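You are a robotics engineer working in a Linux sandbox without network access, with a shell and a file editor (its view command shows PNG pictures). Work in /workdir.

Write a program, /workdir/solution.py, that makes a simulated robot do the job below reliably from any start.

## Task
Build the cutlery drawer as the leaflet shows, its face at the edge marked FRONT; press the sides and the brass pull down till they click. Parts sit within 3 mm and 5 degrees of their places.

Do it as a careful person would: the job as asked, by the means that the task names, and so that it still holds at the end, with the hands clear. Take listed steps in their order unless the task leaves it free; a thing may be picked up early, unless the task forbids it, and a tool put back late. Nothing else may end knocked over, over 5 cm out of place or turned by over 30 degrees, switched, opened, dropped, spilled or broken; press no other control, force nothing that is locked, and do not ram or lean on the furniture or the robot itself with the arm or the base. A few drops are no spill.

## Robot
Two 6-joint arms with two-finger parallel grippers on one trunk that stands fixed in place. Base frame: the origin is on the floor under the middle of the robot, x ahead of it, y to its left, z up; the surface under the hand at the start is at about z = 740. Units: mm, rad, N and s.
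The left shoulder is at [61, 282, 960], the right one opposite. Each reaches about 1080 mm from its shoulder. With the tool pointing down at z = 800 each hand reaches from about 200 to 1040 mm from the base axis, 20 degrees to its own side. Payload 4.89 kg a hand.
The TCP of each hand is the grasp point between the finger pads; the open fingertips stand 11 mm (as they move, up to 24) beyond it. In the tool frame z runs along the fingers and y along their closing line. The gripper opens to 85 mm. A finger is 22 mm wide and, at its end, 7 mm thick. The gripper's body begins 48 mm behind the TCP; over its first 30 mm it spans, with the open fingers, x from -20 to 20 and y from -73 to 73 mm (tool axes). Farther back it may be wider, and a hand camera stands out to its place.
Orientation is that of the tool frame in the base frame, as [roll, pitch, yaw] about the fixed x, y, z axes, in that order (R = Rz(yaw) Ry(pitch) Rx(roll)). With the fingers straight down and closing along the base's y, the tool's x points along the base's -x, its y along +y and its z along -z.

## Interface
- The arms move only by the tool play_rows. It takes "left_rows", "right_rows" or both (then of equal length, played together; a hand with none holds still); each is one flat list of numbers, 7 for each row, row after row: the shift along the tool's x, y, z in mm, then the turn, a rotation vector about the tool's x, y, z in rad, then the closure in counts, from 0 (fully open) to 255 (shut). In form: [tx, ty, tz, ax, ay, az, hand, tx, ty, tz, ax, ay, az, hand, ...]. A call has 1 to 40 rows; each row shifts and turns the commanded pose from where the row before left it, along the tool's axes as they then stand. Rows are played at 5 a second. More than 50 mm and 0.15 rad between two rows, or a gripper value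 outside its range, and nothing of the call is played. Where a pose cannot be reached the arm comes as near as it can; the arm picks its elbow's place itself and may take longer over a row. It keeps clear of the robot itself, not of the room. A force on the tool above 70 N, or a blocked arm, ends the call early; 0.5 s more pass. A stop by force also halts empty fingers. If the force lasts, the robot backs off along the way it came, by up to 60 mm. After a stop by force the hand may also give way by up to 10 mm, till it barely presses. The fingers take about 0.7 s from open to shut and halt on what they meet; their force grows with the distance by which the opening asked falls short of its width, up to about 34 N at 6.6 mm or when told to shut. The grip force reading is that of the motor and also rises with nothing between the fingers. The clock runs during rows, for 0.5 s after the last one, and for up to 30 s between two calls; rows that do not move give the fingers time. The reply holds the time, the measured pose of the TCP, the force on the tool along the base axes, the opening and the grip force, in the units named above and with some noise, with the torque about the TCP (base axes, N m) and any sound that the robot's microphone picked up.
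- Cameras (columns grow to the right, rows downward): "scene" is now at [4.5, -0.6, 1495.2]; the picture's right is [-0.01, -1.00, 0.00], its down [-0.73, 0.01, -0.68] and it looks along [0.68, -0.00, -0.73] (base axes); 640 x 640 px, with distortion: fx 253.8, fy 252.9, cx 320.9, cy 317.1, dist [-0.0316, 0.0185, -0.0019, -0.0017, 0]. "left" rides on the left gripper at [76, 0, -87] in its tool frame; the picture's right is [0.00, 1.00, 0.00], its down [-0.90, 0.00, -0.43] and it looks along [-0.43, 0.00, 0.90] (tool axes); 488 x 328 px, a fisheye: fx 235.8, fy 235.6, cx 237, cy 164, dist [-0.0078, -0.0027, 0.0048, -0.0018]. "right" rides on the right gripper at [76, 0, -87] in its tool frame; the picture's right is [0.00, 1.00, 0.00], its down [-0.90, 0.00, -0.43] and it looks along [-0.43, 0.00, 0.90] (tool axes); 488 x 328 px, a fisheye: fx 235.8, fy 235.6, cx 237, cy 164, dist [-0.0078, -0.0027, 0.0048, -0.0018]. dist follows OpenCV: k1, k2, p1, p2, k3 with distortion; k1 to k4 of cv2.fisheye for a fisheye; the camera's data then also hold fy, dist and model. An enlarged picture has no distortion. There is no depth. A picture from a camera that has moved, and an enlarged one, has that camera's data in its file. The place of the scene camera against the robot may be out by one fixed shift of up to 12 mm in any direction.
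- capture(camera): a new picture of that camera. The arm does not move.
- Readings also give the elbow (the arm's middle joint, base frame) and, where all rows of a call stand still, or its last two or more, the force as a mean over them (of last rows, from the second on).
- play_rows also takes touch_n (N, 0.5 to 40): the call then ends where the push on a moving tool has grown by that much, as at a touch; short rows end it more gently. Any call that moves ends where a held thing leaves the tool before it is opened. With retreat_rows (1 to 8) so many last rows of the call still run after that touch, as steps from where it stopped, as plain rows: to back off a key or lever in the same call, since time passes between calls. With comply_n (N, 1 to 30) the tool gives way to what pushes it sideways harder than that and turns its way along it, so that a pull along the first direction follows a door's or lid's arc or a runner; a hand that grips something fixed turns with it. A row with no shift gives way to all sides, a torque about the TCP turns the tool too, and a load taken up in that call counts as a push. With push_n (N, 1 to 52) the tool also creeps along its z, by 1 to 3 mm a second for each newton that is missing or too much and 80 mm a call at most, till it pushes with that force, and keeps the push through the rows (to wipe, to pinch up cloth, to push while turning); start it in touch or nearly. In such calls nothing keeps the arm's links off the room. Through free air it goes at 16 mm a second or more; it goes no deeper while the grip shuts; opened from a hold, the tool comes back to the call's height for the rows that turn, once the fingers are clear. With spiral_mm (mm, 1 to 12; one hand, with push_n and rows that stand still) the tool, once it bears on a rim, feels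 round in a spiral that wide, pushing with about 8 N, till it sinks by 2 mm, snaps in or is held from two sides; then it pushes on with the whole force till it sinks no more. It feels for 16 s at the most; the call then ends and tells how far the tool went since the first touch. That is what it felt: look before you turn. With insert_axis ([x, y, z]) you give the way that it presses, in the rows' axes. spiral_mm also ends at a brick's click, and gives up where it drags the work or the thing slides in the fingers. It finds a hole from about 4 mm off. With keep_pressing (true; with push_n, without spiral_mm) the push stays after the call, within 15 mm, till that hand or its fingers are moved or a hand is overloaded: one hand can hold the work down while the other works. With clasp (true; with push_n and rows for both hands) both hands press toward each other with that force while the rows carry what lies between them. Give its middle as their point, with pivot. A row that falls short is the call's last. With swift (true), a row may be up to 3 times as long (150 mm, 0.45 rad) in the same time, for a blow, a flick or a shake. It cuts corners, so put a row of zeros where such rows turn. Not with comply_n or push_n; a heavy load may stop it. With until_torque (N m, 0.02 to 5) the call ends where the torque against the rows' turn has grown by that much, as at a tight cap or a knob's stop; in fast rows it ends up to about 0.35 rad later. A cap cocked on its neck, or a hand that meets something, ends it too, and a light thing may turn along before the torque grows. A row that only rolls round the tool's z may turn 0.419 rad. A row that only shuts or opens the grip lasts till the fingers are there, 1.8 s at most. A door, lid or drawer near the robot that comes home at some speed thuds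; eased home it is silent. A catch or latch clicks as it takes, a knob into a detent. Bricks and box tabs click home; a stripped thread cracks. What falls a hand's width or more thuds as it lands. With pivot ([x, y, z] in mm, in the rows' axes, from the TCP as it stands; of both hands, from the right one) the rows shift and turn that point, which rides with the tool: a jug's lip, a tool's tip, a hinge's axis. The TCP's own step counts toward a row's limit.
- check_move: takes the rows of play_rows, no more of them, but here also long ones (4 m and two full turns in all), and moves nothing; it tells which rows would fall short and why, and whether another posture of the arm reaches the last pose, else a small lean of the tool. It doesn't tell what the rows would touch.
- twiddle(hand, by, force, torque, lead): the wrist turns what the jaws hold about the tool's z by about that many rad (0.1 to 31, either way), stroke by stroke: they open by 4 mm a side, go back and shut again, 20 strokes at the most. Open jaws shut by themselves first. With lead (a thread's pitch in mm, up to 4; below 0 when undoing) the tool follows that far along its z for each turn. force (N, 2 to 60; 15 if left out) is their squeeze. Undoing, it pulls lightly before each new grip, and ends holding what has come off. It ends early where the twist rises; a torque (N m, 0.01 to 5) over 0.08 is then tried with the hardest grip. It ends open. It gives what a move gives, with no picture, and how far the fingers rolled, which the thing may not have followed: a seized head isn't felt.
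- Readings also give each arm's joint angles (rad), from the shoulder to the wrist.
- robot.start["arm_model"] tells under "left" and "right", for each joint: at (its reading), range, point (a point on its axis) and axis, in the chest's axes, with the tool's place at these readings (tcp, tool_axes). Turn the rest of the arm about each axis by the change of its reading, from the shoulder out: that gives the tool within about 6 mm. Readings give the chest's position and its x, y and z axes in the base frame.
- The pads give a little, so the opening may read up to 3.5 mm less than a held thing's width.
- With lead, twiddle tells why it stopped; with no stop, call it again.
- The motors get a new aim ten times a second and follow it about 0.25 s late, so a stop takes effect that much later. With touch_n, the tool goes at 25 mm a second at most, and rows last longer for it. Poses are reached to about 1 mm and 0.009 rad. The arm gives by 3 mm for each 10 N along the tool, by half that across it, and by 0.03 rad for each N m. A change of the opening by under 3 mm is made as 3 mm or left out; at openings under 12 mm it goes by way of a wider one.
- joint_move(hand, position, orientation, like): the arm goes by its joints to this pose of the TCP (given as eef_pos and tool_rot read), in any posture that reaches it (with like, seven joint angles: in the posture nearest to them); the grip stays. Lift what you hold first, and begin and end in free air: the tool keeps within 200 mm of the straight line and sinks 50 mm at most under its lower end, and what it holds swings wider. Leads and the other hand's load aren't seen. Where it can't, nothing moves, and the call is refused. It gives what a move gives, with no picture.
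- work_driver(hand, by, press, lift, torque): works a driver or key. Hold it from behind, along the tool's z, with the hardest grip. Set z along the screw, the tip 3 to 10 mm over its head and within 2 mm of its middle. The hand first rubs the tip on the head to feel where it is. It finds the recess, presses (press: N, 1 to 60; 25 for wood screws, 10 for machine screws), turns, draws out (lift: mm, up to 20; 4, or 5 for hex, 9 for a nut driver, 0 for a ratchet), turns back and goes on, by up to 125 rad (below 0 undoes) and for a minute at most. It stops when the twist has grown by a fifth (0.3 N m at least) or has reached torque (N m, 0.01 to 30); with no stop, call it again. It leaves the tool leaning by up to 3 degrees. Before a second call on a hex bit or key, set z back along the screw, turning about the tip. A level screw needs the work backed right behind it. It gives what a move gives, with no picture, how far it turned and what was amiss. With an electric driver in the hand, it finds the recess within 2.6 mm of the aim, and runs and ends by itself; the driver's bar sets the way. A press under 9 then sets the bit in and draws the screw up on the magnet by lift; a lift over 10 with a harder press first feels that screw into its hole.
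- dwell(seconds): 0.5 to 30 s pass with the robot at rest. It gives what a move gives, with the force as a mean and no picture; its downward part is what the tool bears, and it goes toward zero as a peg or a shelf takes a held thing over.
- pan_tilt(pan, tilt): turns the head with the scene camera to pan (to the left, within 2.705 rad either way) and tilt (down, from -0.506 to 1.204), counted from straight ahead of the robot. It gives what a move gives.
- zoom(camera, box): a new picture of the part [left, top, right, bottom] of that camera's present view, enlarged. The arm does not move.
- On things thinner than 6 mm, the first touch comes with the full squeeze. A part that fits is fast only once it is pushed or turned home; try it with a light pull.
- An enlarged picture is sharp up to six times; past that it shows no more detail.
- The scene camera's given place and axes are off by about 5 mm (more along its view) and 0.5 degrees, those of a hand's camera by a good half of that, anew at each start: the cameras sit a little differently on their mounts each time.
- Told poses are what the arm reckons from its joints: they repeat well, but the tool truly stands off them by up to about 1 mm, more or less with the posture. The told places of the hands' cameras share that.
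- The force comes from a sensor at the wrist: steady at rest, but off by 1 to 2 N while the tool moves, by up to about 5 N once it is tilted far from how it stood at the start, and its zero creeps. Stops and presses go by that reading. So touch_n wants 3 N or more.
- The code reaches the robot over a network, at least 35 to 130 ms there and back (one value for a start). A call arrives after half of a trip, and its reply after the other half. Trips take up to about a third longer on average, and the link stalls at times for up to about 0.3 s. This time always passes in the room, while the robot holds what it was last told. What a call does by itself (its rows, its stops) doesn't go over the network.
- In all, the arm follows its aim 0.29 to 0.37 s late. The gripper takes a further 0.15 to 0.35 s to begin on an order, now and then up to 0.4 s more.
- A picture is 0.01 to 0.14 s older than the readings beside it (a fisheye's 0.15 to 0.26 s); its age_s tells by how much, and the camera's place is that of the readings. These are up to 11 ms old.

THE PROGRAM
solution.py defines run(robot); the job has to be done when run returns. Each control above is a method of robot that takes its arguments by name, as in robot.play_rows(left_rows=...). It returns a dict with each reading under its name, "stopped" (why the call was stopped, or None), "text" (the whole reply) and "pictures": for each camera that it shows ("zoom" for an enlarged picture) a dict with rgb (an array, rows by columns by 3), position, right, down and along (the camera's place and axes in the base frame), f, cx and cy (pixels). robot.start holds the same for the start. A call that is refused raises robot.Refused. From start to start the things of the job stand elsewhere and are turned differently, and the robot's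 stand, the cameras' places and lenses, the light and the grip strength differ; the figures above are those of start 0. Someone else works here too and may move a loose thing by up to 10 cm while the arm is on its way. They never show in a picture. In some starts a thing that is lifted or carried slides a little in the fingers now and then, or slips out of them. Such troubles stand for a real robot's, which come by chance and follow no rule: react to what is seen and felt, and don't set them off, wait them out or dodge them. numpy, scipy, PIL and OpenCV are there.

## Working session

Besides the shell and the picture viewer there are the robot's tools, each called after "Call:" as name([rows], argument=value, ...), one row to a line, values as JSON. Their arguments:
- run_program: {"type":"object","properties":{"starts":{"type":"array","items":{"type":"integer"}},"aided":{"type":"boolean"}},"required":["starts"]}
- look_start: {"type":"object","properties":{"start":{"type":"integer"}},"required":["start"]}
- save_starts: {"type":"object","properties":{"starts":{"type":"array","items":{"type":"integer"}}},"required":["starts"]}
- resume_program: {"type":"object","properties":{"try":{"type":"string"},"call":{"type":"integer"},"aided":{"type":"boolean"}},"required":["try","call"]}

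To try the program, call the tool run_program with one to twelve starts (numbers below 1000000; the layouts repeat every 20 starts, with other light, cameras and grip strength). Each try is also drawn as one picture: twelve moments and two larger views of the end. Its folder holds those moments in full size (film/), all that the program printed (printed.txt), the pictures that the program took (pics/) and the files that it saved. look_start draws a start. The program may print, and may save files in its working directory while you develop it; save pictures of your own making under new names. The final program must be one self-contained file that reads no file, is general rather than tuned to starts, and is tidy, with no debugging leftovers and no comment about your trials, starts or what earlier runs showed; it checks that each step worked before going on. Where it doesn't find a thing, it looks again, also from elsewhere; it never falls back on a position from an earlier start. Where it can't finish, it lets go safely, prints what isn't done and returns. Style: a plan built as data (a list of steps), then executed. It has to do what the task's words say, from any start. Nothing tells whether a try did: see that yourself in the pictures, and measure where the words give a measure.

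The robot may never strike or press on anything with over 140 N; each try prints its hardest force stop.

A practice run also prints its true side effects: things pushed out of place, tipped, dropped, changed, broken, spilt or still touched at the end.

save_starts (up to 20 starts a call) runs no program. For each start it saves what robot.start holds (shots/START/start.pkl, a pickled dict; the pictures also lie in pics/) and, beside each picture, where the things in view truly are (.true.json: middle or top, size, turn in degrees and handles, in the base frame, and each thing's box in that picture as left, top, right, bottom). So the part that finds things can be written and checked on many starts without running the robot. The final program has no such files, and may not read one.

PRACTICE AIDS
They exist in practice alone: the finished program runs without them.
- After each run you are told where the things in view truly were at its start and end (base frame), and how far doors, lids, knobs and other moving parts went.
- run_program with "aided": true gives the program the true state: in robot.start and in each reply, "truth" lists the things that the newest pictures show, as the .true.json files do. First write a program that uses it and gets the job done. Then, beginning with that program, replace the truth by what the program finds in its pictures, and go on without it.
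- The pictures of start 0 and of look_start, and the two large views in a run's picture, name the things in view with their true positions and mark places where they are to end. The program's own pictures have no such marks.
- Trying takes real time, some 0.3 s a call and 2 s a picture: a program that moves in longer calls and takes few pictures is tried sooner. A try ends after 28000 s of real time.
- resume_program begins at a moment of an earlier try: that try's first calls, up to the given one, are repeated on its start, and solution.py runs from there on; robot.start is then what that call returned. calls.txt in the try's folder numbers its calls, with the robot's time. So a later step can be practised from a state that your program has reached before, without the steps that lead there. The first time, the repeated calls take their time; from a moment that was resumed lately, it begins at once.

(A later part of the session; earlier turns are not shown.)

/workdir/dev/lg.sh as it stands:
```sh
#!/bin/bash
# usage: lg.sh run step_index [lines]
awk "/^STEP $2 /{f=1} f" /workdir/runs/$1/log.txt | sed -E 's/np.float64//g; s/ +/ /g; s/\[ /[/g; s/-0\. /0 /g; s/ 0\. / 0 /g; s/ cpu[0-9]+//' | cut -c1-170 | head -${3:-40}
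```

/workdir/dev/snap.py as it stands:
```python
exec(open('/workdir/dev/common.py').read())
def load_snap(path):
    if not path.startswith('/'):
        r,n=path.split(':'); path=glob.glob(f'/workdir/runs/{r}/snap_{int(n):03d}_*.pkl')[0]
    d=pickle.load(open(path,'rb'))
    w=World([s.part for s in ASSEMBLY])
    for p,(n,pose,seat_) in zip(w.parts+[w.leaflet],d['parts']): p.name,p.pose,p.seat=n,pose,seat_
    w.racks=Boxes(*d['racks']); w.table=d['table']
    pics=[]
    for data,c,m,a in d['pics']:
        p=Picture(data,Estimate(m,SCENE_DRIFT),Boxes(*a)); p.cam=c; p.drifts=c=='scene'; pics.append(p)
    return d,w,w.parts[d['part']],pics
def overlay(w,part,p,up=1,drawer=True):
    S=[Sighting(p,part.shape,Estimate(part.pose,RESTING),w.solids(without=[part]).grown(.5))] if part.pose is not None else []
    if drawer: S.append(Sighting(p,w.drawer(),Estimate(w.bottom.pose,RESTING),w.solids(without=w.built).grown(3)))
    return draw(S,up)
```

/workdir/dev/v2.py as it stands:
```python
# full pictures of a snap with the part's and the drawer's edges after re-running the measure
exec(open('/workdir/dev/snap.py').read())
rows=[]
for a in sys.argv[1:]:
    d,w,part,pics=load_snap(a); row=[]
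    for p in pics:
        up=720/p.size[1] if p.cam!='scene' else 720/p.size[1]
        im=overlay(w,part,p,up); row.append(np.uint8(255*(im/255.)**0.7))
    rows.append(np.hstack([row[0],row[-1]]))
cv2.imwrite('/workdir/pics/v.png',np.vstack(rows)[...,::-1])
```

View /workdir/pics/v.png

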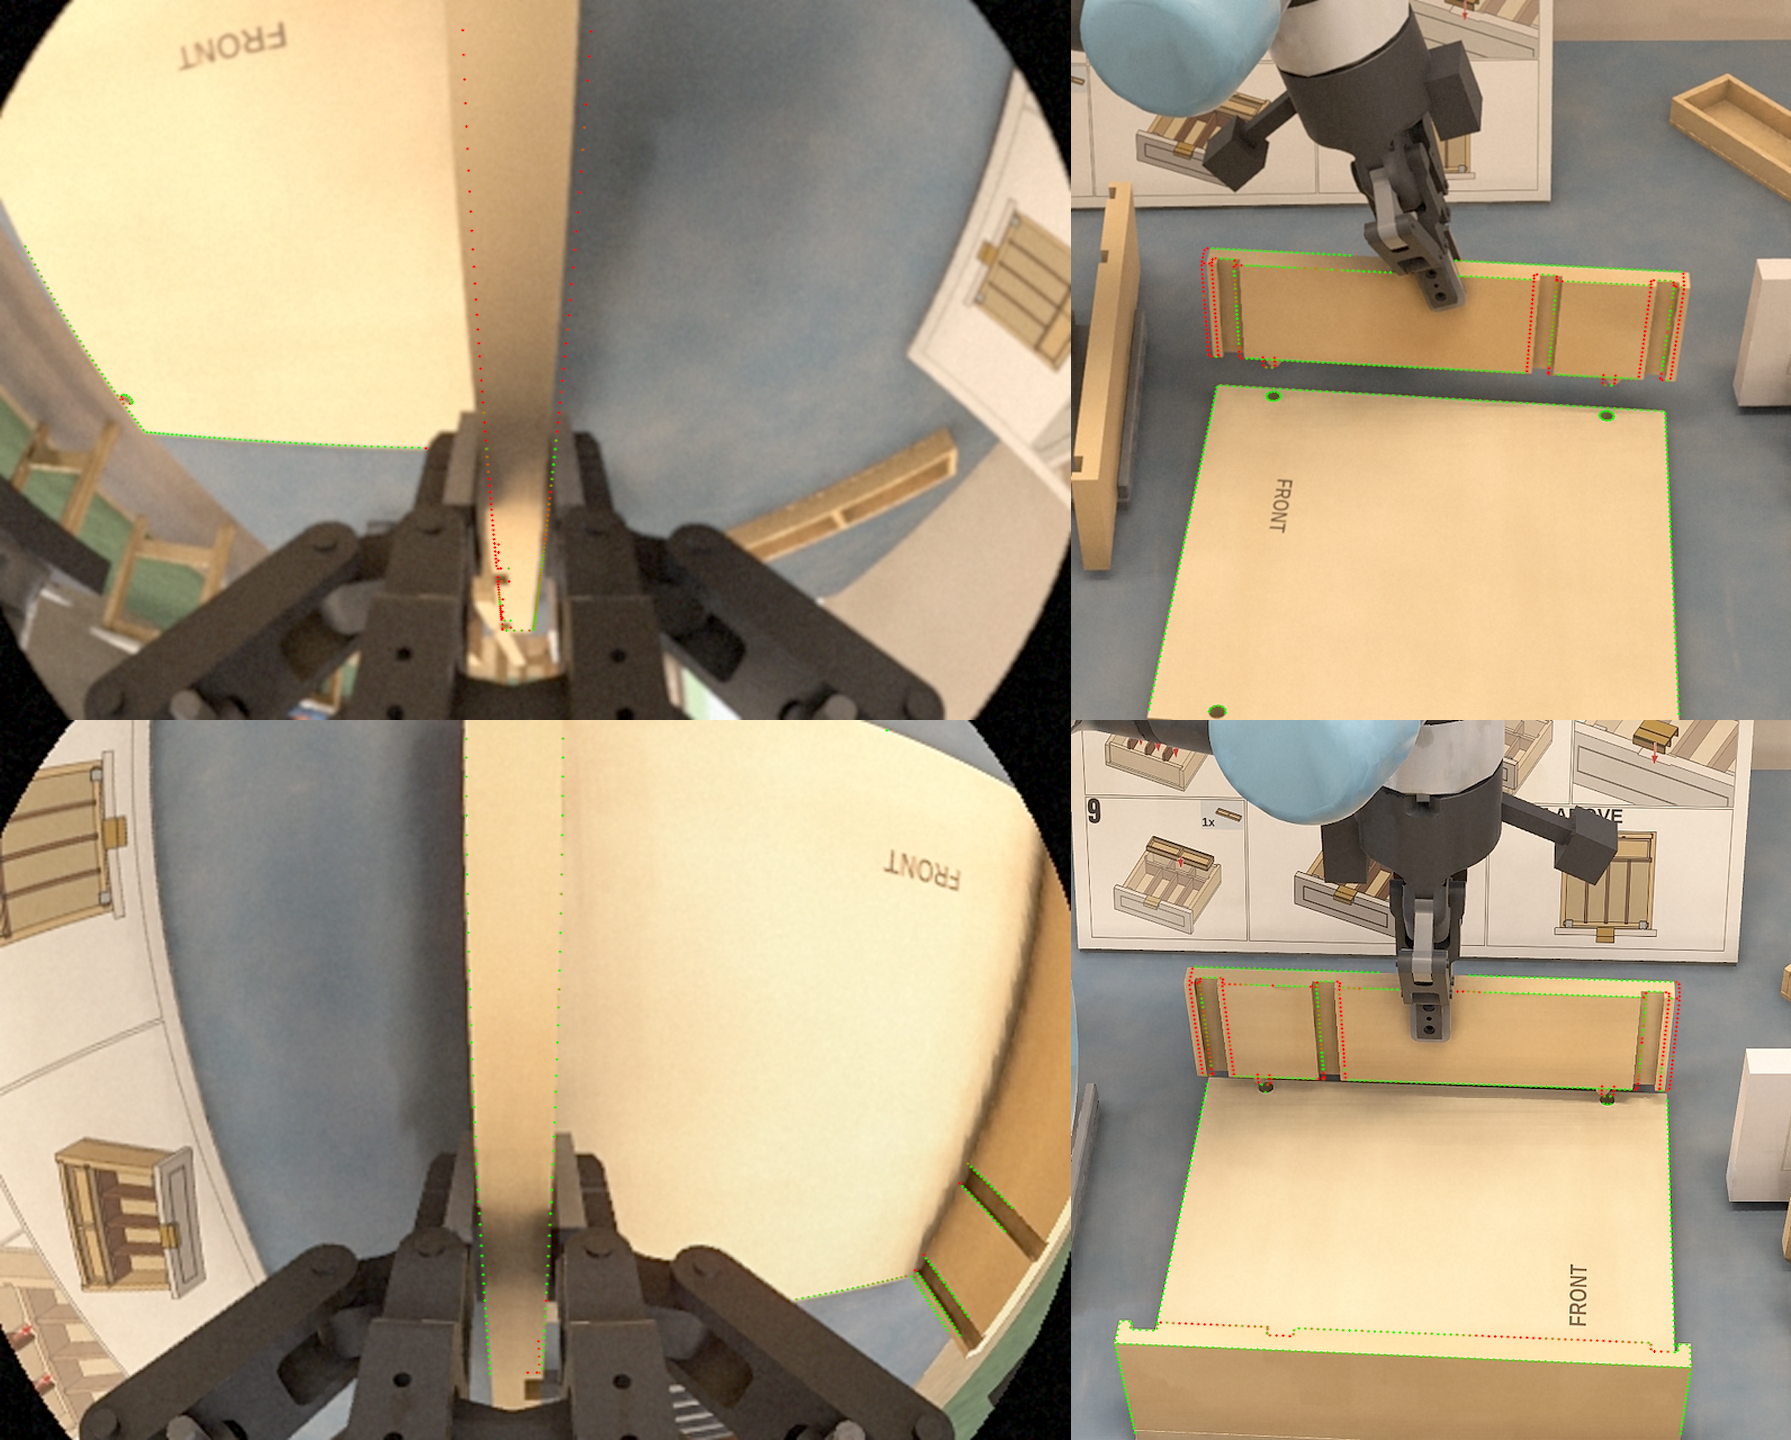

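```bash
cd /workdir; f(){ bash dev/lg.sh $1 $2 $3 | grep -v "drawer 0\|scores\|build_in\|pick\|transfer" | sed -E 's/^ part ([0-9.]+) (\[[^]]*\]) err/ P\1 \2 E/; s/drawer \[[^]]*\] err/D/'; }; f 018_start84 3 16; f 018_start84 4 30; f 018_start85 5 26; f 018_start92 4 30
```

```text
STEP 3 #146 right side
 confirm [0.4 -0.4 0.3 -1.8 1.5 0.5] err [0.3 0.5 0.4 0.2 -0.2 8.6]
 confirm [-0.2 0.1 0.4 0 0.7 -0.3] err [0.1 0.5 0.8 0.2 0.5 8.2]
[392s #155] insert left right side 
 P0.77 [-0.2 0 -0.1 -0.1 3.8 0.4] E [-0.1 -0.1 0.3 5.4 6.2 -3.8] D [-0.7 0.3 0 ]
 P0.69 [0 0 0.1 0 0.7 0.3] E [0. 0.2 0.4 4.4 2. 5.3] D [-2.7 0.5 0 ]
 P0.75 [-0.1 0 -0.1 0 0.5 0.3] E [0.2 0.4 -0.1 4.4 2.5 5.5] D [-3.2 0.6 0 ]
 rim 9 force [-1.1 1. 10.9] [0.08 0.31 -0.05] None
STEP 4 #293 inner front
 confirm [-0.3 2.4 0.2 -3. 16.5 -9.9] err [-3.5 0.1 5.3 -24.2 25.7 8. ]
 confirm [-0.1 0.6 -0.1 24.3 -25.7 0.1] err [-3.6 0.6 5.2 0.2 0.2 8.1]
[606s #303] insert right inner front 
 P0.74 [0.1 0 -3.9 -0.1 -5.5 0 ] E [-3.9 -0.4 1.3 -1.7 -4.3 6.7] D [-1.8 0.9 0.2]
 P0.77 [0.2 0 0 -0.1 1. 0 ] E [-3.2 0.1 1.5 -0.8 4.7 6.7] D [-1.5 1. 0.2]
 rim 68 force [-2.8 1.2 3.2] [-0.25 0.05 0.02] None
 short 65.2
 P0.74 [0.7 0 -0.3 0 -32. 0 ] E [-2.8 0.3 1.3 1.5 -30.3 6.7] D [-0.8 0.9 0.2]
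 P0.80 [1.6 0 0.4 0 -0.3 0.1] E [-1.9 0.2 1.9 3.3 -1.5 6.7] D [-1.3 0.8 0.2]
 P0.80 [0.5 0 -0.2 0 0.2 0.1] E [-1.3 -0.6 1.4 1.3 -1.3 6.9] D [-0.9 0.8 0.2]
 rim 68 force [-0.3 1.2 2.9] [-0.21 -0.02 0.03] None
 short 65.2
 P0.83 [0.7 0 -0.2 0 -29.3 0.1] E [-0.1 -0.3 0.6 3.4 -29.6 6.8] D [-0.8 0.5 0.2]
 P0.81 [0.2 0 -0.1 0 0.2 0.1] E [-0.7 -0.6 1. 3.3 3.6 6.8] D [-0.6 0.5 0.2]
 rim 68 force [-0.8 1. 1.8] [-0.21 -0.09 -0.02] None
 short 33.2
SETBACK the inner front doesn't go in
STEP 5 #177 back
 confirm [-0.4 -0.4 0.3 -8.1 -0.1 -0.8] err [0.3 0.3 0.3 0 -0.1 -1.8]
 confirm [0.1 -0.2 0.4 -0.3 0.5 -0.2] err [0.4 0.1 0.7 -0.2 0.4 -2. ]
[371s #185] insert right back 
 P0.82 [0.7 0 -0.4 0.1 -1.6 -0.1] E [0.6 -0.2 0.4 -5.5 -3.2 0 ] D [0.5 0.4 0 ]
 P0.81 [-0.2 0 0.1 0.1 0 -0.1] E [0.5 0.2 -0.1 -5.5 -3.2 -0.1] D [0.5 0.5 0 ]
 rim 68 force [0.1 1.9 3.9] [-0.27 0.02 0.04] None
 short 64.8
 P0.81 [0.9 0 -0.1 0 -29.9 -0.1] E [1.4 0.2 0.6 3.8 -24. 8.7] D [0.7 0.7 -0.1]
 P0.79 [-0.2 0 0.1 0 0.1 -0.1] E [0.7 0 0.4 6.7 2.1 8.4] D [0.4 0.5 0 ]
 rim 68 force [-0.6 1.5 4. ] [-0.22 -0.03 0.01] None
 short 64.9
 P0.83 [0.8 0 -0.1 0 -21. -0.1] E [1.1 -0.5 0 6.8 -18.9 8.2] D [0.5 0.5 0 ]
 P0.82 [-0.1 0 0.4 0 0.5 -0.1] E [0.4 0.4 0.6 5.7 3.6 7.1] D [0.6 0.6 0 ]
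 rim 68 force [-0.9 1.3 3.9] [-0.21 -0.03 0.01] None
STEP 4 #154 inner front
 confirm [-0.2 -0.4 0.4 1.1 0.5 -0.6] err [0. 0.4 0 0 -0.2 -4. ]
 confirm [-0.2 -0.1 0.7 0.3 -0.6 0.3] err [-0.2 0.3 0.6 0.4 -0.8 -3.7]
[381s #166] insert right inner front 
 P0.77 [0.3 0 -0.7 0 -9.9 -0.3] E [-0.9 -0.3 0.8 -7.6 -5.7 3.4] D [-1. 1.2 0 ]
 P0.57 [0 0 0.1 0 0. -0.1] E [-1. 0.8 0.3 -3.6 1.4 -7.5] D [-1.7 0.7 -0.1]
 rim 68 force [-2.2 -0.7 2.5] [0.13 -0.1 0.05] None
 short 64.5
 P0.77 [-0.5 0 0.5 0 17.6 0 ] E [-1.3 0.7 0.2 -1.6 21. -0.7] D [-0.7 1.3 0 ]
 P0.61 [-0.1 0 0.3 0 0. 0 ] E [-1.2 0.5 0.2 0.7 7. -9.6] D [-1.4 0.6 -0.1]
 rim 68 force [-1.3 0.4 1.3] [0.11 -0.06 0.07] None
 call 193 play_rows | stopped in row 8 (right hand): the force on the tool changed by as much as was asked; the | heard pop
stopped in row 8 (right hand): the force on the tool changed by as much as was asked; the commanded pose now lies on the row's line, as far along as the tool got
 short 49.5
 call 194 play_rows | | heard snap
 P0.72 [-1. 0 -0.3 0 112.6 -0.2] E [-2.5 0 -0.1 -0.5 110.6 3.1] D [-1.1 1.4 0 ]
 P0.59 [0. 0 -0.1 0 0.1 -0.2] E [-1.9 -0.1 -0.3 -3.4 -0.2 -4.3] D [-1.4 0.4 0 ]
 rim 68 force [-0.1 -0.2 0.1] [0.06 -0.03 -0.05] None
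 short 0.0
```

```bash
cd /workdir; export OMP_NUM_THREADS=1 OPENBLAS_NUM_THREADS=1; ls runs/018_start85/snap_{18,19,20}*measure* runs/018_start92/snap_1[6-9]*measure* | tr '\n' ' '; grep -h "   off" runs/018_start85/log.txt | head -3;  grep -h "   off" runs/018_start92/log.txt | head -3; python3 dev/v2.py 018_start85:$(ls runs/018_start85/snap_{18,19}*measure* | sed -n 2p | grep -o '[0-9]\{3\}_m' | cut -c1-3) 018_start92:$(ls runs/018_start92/snap_1[67]*measure* | sed -n 2p | grep -o '[0-9]\{3\}_m' | cut -c1-3)
```

```text
runs/018_start85/snap_188_measure.pkl runs/018_start85/snap_191_measure.pkl runs/018_start85/snap_200_measure.pkl runs/018_start85/snap_203_measure.pkl runs/018_start92/snap_171_measure.pkl runs/018_start92/snap_175_measure.pkl runs/018_start92/snap_184_measure.pkl runs/018_start92/snap_188_measure.pkl runs/018_start92/snap_198_measure.pkl    off [ 0.   0.8  0.4  2.2 -0.4 -0.4]
   off [-0.7  0.4  1.3 -3.9  0.5  0.4]
   off [ 0.4 -0.1  0.1  1.1 -0.6 -1.9]
   off [ 0.  -0.   0.3 -4.4 -0.5 -1.6]
   off [-0.1 -0.2  0.9  7.9 -2.5 -2. ]
   off [  0.8  -0.8   0.2 -25.9  -2.8   2.9]
```

View /workdir/pics/v.png

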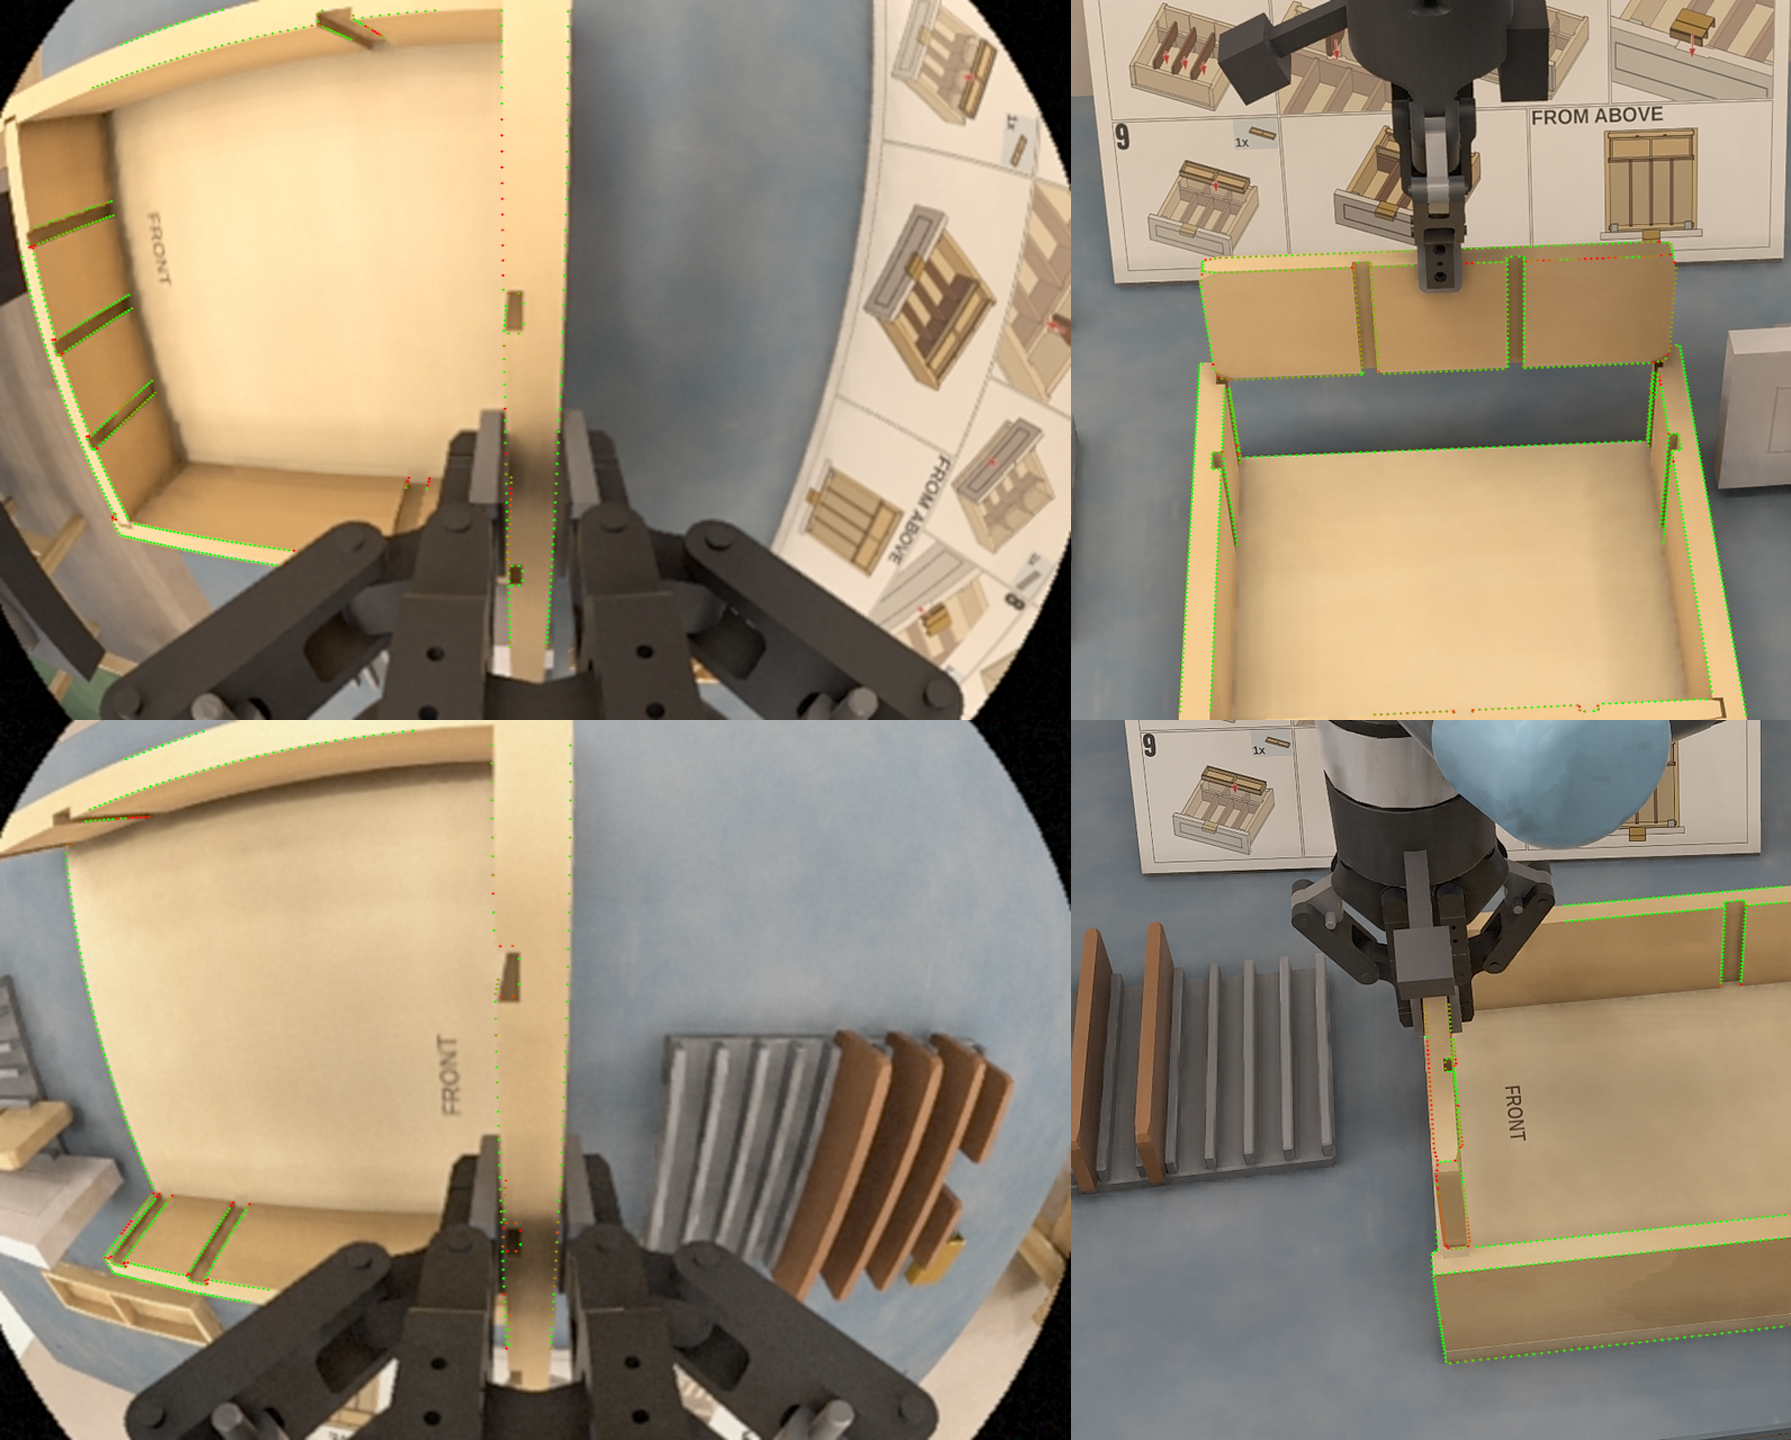

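```bash
cd /workdir; export OMP_NUM_THREADS=1 OPENBLAS_NUM_THREADS=1; ls runs/018_start84/snap_1[5-7]*measure* | tr '\n' ' '; bash dev/lg.sh 018_start84 3 24 | grep "drawer"; python3 dev/v2.py 018_start84:$(ls runs/018_start84/snap_1[56]*measure* | sed -n 3p | grep -o '[0-9]\{3\}_m' | cut -c1-3); cat runs/018_*/log.txt | grep -A1 "   rim" | grep -v "^--" | awk '/rim/{l=$0} /short/{print ($2<4?"OK ":"BAD"), l}' | sed -E 's/ +/ /g; s/\[ /[/g' | awk '{gsub(/[\[\]]/,""); m=sqrt($8*$8+$9*$9); printf "%s rim%s Fz %.1f M %.2f\n",$1,$3,$7,m}' | sort | awk '{k=$1" "$2; a[k]=a[k]" "$4"/"$6} END{for(k in a) print k, a[k]}' | sort | cut -c1-420
```

```text
runs/018_start84/snap_159_measure.pkl runs/018_start84/snap_163_measure.pkl runs/018_start84/snap_166_measure.pkl runs/018_start84/snap_175_measure.pkl runs/018_start84/snap_179_measure.pkl  drawer 0.83
 part 0.77 [-0.2 0 -0.1 -0.1 3.8 0.4] err [-0.1 -0.1 0.3 5.4 6.2 -3.8] drawer [0.6 -1.6 -0.3] err [-0.7 0.3 0 ]
 drawer 0.87
 part 0.69 [0 0 0.1 0 0.7 0.3] err [0. 0.2 0.4 4.4 2. 5.3] drawer [-2. 0.2 -1.5] err [-2.7 0.5 0 ]
 drawer 0.87
 part 0.75 [-0.1 0 -0.1 0 0.5 0.3] err [0.2 0.4 -0.1 4.4 2.5 5.5] drawer [-0.4 0.2 0.1] err [-3.2 0.6 0 ]
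 drawer 0.87
 part 0.76 [-0.4 0 0.3 0 1.6 0.5] err [-0.3 0.4 0.8 1.4 5.2 -3.5] drawer [2.5 -0.5 2. ] err [-0.7 0.2 0.1]
 drawer 0.86
 part 0.72 [-0.1 0 -0.1 0 0.7 0.3] err [-0.3 -0.1 0.2 4.4 -1.2 2.3] drawer [-2.5 0.3 -1.9] err [-3.1 0.5 0 ]
 drawer 0.85
 part 0.74 [0 0 0. 0 0.6 0.3] err [0. 0.5 0.1 1.4 -4.6 -2.9] drawer [0.7 -0.3 0.1] err [-2.5 0.2 0 ]
BAD rim20  -0.4/0.19
BAD rim45  -0.3/0.16 0.1/0.23 1.0/0.03 1.0/0.25 3.9/0.26 8.5/0.14
BAD rim68  -0.3/0.17 1.8/0.23 1.9/0.21 2.5/0.16 2.9/0.21 3.2/0.25 3.9/0.21 3.9/0.27 4.0/0.22 5.2/0.19
BAD rim9  10.1/0.04 10.2/0.06 10.2/0.07 10.3/0.11 10.4/0.11 10.5/0.09 10.5/0.36 10.9/0.07 10.9/0.32 4.6/0.06 5.0/0.16 6.9/0.13 7.1/0.10 7.2/0.15 7.3/0.08 7.3/0.10 7.3/0.19 7.5/0.09 7.5/0.17 7.7/0.13 7.9/0.04 8.1/0.12 8.1/0.18 8.1/0.40 8.3/0.09 8.4/0.10 8.5/0.13 8.6/0.07 8.9/0.04 8.9/0.07 8.9/0.08 9.0/0.08 9.1/0.09 9.1/0.11 9.2/0.29 9.3/0.07 9.8/0.11 9.8/0.14
OK rim16  -0.1/0.12 -0.1/0.13 -0.2/0.13 -0.5/0.15 0.5/0.04 0.6/0.23 0.7/0.01 1.0/0.15
OK rim20  -0.1/0.09 -0.1/0.23 -0.2/0.11 -0.7/0.04 -0.7/0.15 -0.9/0.17 0.1/0.07 0.1/0.15 0.7/0.03
OK rim23  -0.4/0.18 -0.5/0.22 -0.6/0.06 -0.6/0.20 0.0/0.08 0.1/0.06 0.1/0.10 0.1/0.28
OK rim45  -0.1/0.04 -0.1/0.05 -0.1/0.06 -0.1/0.06 -0.1/0.07 -0.1/0.08 -0.2/0.15 -0.2/0.19 -0.2/0.21 -0.3/0.05 -0.3/0.11 -0.3/0.14 -0.4/0.09 -0.6/0.12 -0.7/0.04 -0.8/0.04 -0.9/0.07 -1.0/0.15 -1.7/0.14 0.0/0.06 0.0/0.08 0.0/0.09 0.0/0.11 0.0/0.13 0.0/0.16 0.0/0.21 0.1/0.04 0.1/0.05 0.2/0.09 0.2/0.13 0.3/0.06 0.3/0.07 0.3/0.09 0.3/0.24 0.4/0.03 0.4/0.03 0.4/0.07 0.4/0.08 0.5/0.26 0.5/0.28 0.5/0.29 0.6/0.11 0.7/0.08 1.0/
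OK rim68  -0.1/0.12 -0.1/0.14 -0.2/0.06 -0.4/0.09 -0.7/0.08 0.0/0.01 0.0/0.06 0.0/0.15 0.1/0.04 0.1/0.05 0.1/0.06 0.1/0.06 0.1/0.06 0.1/0.07 0.1/0.08 0.3/0.06 0.3/0.07 0.3/0.13 0.4/0.06 0.4/0.06 0.5/0.14 0.6/0.05 0.6/0.15 0.6/0.24 0.8/0.16 0.9/0.18 1.4/0.20
OK rim9  -0.1/0.02 -0.1/0.03 -0.2/0.03 -0.3/0.04 -0.3/0.06 -0.3/0.09 -0.5/0.05 -0.6/0.13 -0.9/0.05 0.0/0.04 0.0/0.07 0.1/0.06 0.1/0.11 0.1/0.13 0.2/0.04 0.3/0.05 0.6/0.08 0.6/0.17
```

View /workdir/pics/v.png

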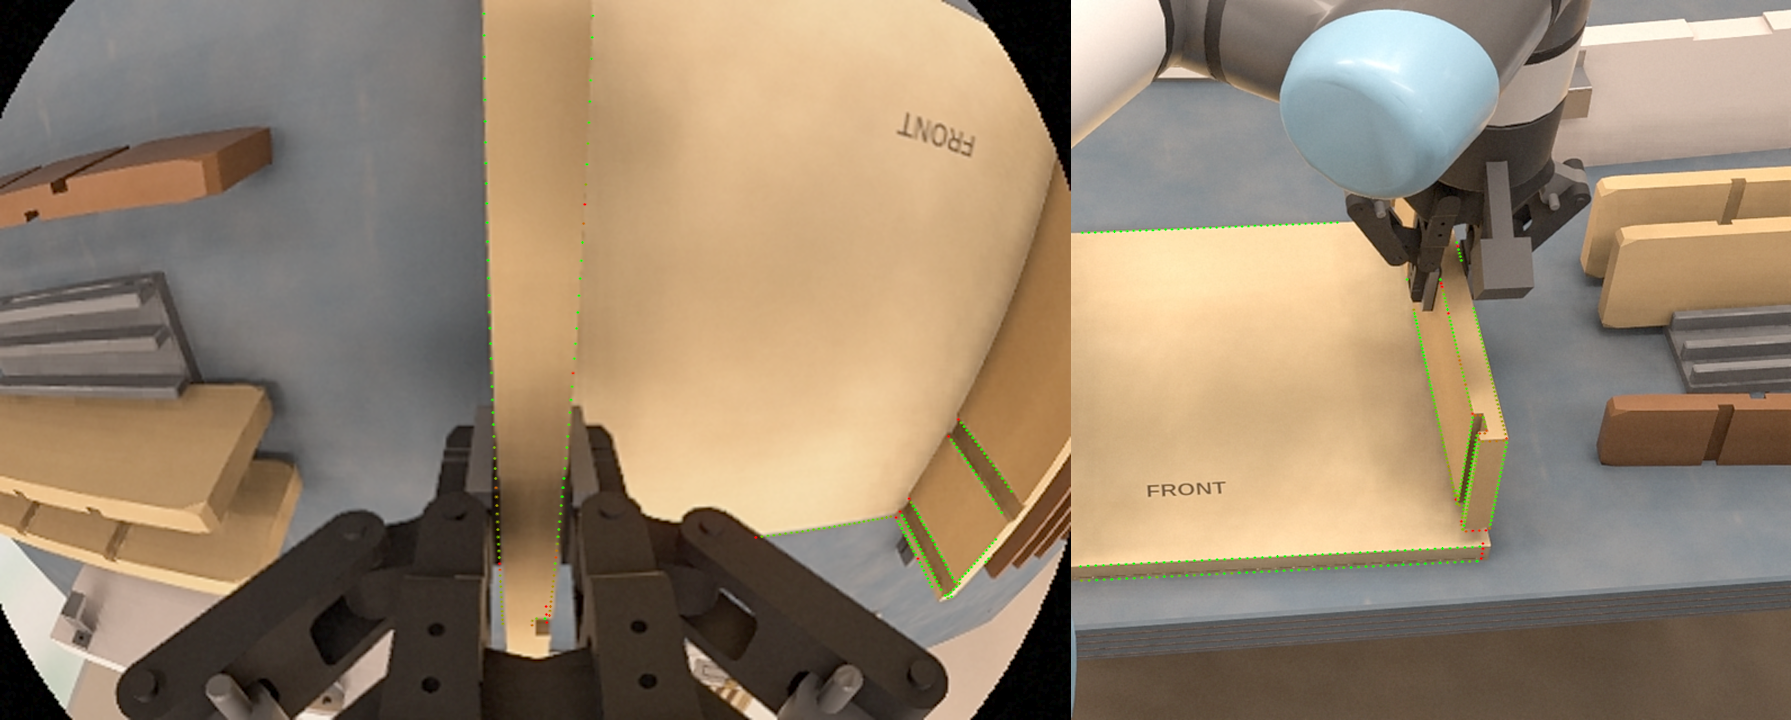

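```bash
cd /workdir && wc -l src/* && cat src/00_head* src/10_geometry*
```

```text
    23 src/00_head.py
   172 src/10_geometry.py
   136 src/20_shapes.py
   243 src/30_pictures.py
   174 src/40_search.py
   225 src/50_arm.py
   137 src/60_world.py
   399 src/70_planning.py
    94 src/75_cell.py
   344 src/80_survey.py
   241 src/85_skills.py
    32 src/90_plan.py
   165 src/95_run.py
  2385 total
"""Build the cutlery drawer of the leaflet with two arms.

The parts are found by fitting their edges to the cameras' pictures.  Every grasp and every
way is planned against box models of the parts and of the gripper.  Lengths are in mm, angles
in rad, and a pose is a 4 x 4 matrix in the robot's base frame.
"""
import copy
import itertools
from dataclasses import dataclass, replace
from functools import cached_property, lru_cache

import cv2
import numpy as np
from scipy.spatial.transform import Rotation

HANDS = ("left", "right")
OTHER = {"left": "right", "right": "left"}


class Setback(Exception):
    """Something did not go as planned; the step may be tried again."""


# ---------------------------------------------------------------------------------------------
# Poses and boxes
# ---------------------------------------------------------------------------------------------

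X, Y, Z = np.eye(3)


def unit(v):
    return v / np.maximum(np.linalg.norm(v, axis=-1, keepdims=True), 1e-9)


def make_pose(place=(0, 0, 0), turn=(0, 0, 0)):
    """The pose with this origin and this rotation vector."""
    pose = np.eye(4)
    pose[:3, :3] = cv2.Rodrigues(np.array(turn, float))[0]
    pose[:3, 3] = place
    return pose


def shift(x=0.0, y=0.0, z=0.0):
    pose = np.eye(4)
    pose[:3, 3] = x, y, z
    return pose


def spin(axis, angle):
    return make_pose(turn=np.asarray(axis) * angle)


def inverse(pose):
    out = np.eye(4)
    out[:3, :3] = pose[:3, :3].T
    out[:3, 3] = -pose[:3, :3].T @ pose[:3, 3]
    return out


def carry(pose, points):
    """Points of a pose's own frame, in the frame that the pose is given in."""
    return np.asarray(points) @ pose[:3, :3].T + pose[:3, 3]


def rotation_vector(pose):
    return Rotation.from_matrix(pose[:3, :3]).as_rotvec()


def difference(pose, reference):
    """Shift and turn that lead from the reference to the pose, in the reference's axes."""
    step = inverse(reference) @ pose
    return np.r_[step[:3, 3], rotation_vector(step)]


def heading(pose):
    return np.arctan2(pose[1, 0], pose[0, 0])


def wrap(angle):
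    return (angle + np.pi) % (2 * np.pi) - np.pi


def moved_to(pose, place):
    out = pose.copy()
    out[:3, 3] = place
    return out


def level(pose):
    """The pose without its tilt."""
    return shift(*pose[:3, 3]) @ spin(Z, heading(pose))


def within(region, points):
    """Which points lie over the rectangle, given by its least and its greatest x and y."""
    return np.all((points[..., :2] > region[0]) & (points[..., :2] < region[1]), -1)


class Boxes:
    """A set of oriented boxes."""

    CORNERS = np.array(list(itertools.product((-1.0, 1.0), repeat=3)))

    def __init__(self, centres=(), axes=(), halves=()):
        self.centres = np.reshape(centres, (-1, 3))
        self.axes = np.reshape(axes, (-1, 3, 3))
        self.halves = np.reshape(halves, (-1, 3))

    @classmethod
    def spans(cls, *spans):
        """Boxes given as (x0, x1, y0, y1, z0, z1)."""
        ends = np.array(spans, float).reshape(-1, 3, 2)
        return cls(ends.mean(2), np.tile(np.eye(3), (len(ends), 1, 1)), np.ptp(ends, axis=2) / 2)

    @classmethod
    def bars(cls, starts, ends, widths, depths, side=X):
        """Boxes that run from the starts to the ends; their depth lies toward the side."""
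        starts, ends = np.array(starts, float), np.array(ends, float)
        along = unit(ends - starts)
        across = unit(np.cross(along, side))
        halves = np.broadcast_arrays(np.linalg.norm(ends - starts, axis=1), widths, depths)
        return cls((starts + ends) / 2, np.stack([along, across, np.cross(along, across)], 2),
                   np.transpose(halves) / 2)

    def __len__(self):
        return len(self.centres)

    def __add__(self, other):
        return Boxes(np.r_[self.centres, other.centres], np.r_[self.axes, other.axes],
                     np.r_[self.halves, other.halves])

    def __getitem__(self, which):
        return Boxes(self.centres[which], self.axes[which], self.halves[which])

    def at(self, pose):
        return Boxes(carry(pose, self.centres), pose[:3, :3] @ self.axes, self.halves)

    def grown(self, margin):
        return Boxes(self.centres, self.axes, np.maximum(self.halves + margin, 0.01))

    def corners(self):
        local = self.CORNERS * self.halves[:, None]
        return self.centres[:, None] + local @ self.axes.transpose(0, 2, 1)

    def extents(self):
        """Half sizes along the axes of the frame."""
        return (np.abs(self.axes) @ self.halves[..., None])[..., 0]

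    def lowest(self):
        return (self.centres - self.extents())[:, 2].min()

    def highest(self):
        return (self.centres + self.extents())[:, 2].max()

    def gap(self, other, enough=40.0):
        """A lower bound on the distance to the other boxes; negative where they overlap."""
        apart = (np.abs(self.centres[:, None] - other.centres)
                 - self.extents()[:, None] - other.extents()).max(2)
        i, j = np.nonzero(apart < enough)
        if not len(i):
            return enough
        a, b = self.axes[i].transpose(0, 2, 1), other.axes[j].transpose(0, 2, 1)
        crossed = unit(np.cross(a[:, :, None], b[:, None]).reshape(-1, 9, 3))
        lines = np.concatenate([a, b, crossed], 1)
        gaps = (np.abs(lines @ (self.centres[i] - other.centres[j])[..., None])
                - np.abs(lines @ self.axes[i]) @ self.halves[i][..., None]
                - np.abs(lines @ other.axes[j]) @ other.halves[j][..., None])[..., 0]
        gaps[np.linalg.norm(lines, axis=2) < 0.5] = -np.inf
        return min(gaps.max(1).min(), enough)

    def contain(self, points):
        """Which of the points lie inside a box."""
        local = ((points[:, None] - self.centres)[:, :, None] @ self.axes)[:, :, 0]
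        return (np.abs(local) < self.halves).all(2).any(1)

    def depths(self, eye, rays):
        """How far each ray, a unit vector from the eye, goes till it meets a box."""
        depths = np.full(len(rays), np.inf)
        offsets = self.centres - eye
        misses = (offsets ** 2).sum(1) - np.maximum(rays @ offsets.T, 0) ** 2
        i, j = np.nonzero(misses < (self.halves ** 2).sum(1))
        start = -(offsets[:, None] @ self.axes)[:, 0][j]
        ways = (rays[i, None] @ self.axes[j])[:, 0]
        ways[np.abs(ways) < 1e-9] = 1e-9
        first, second = (-self.halves[j] - start) / ways, (self.halves[j] - start) / ways
        enters, leaves = np.minimum(first, second).max(1), np.maximum(first, second).min(1)
        met = (enters < leaves) & (enters > 0)
        np.minimum.at(depths, i[met], enters[met])
        return depths

    def hide(self, eye, points):
        """Which of the points the boxes hide from the eye."""
        return self.depths(eye, unit(points - eye)) < np.linalg.norm(points - eye, axis=1)
```

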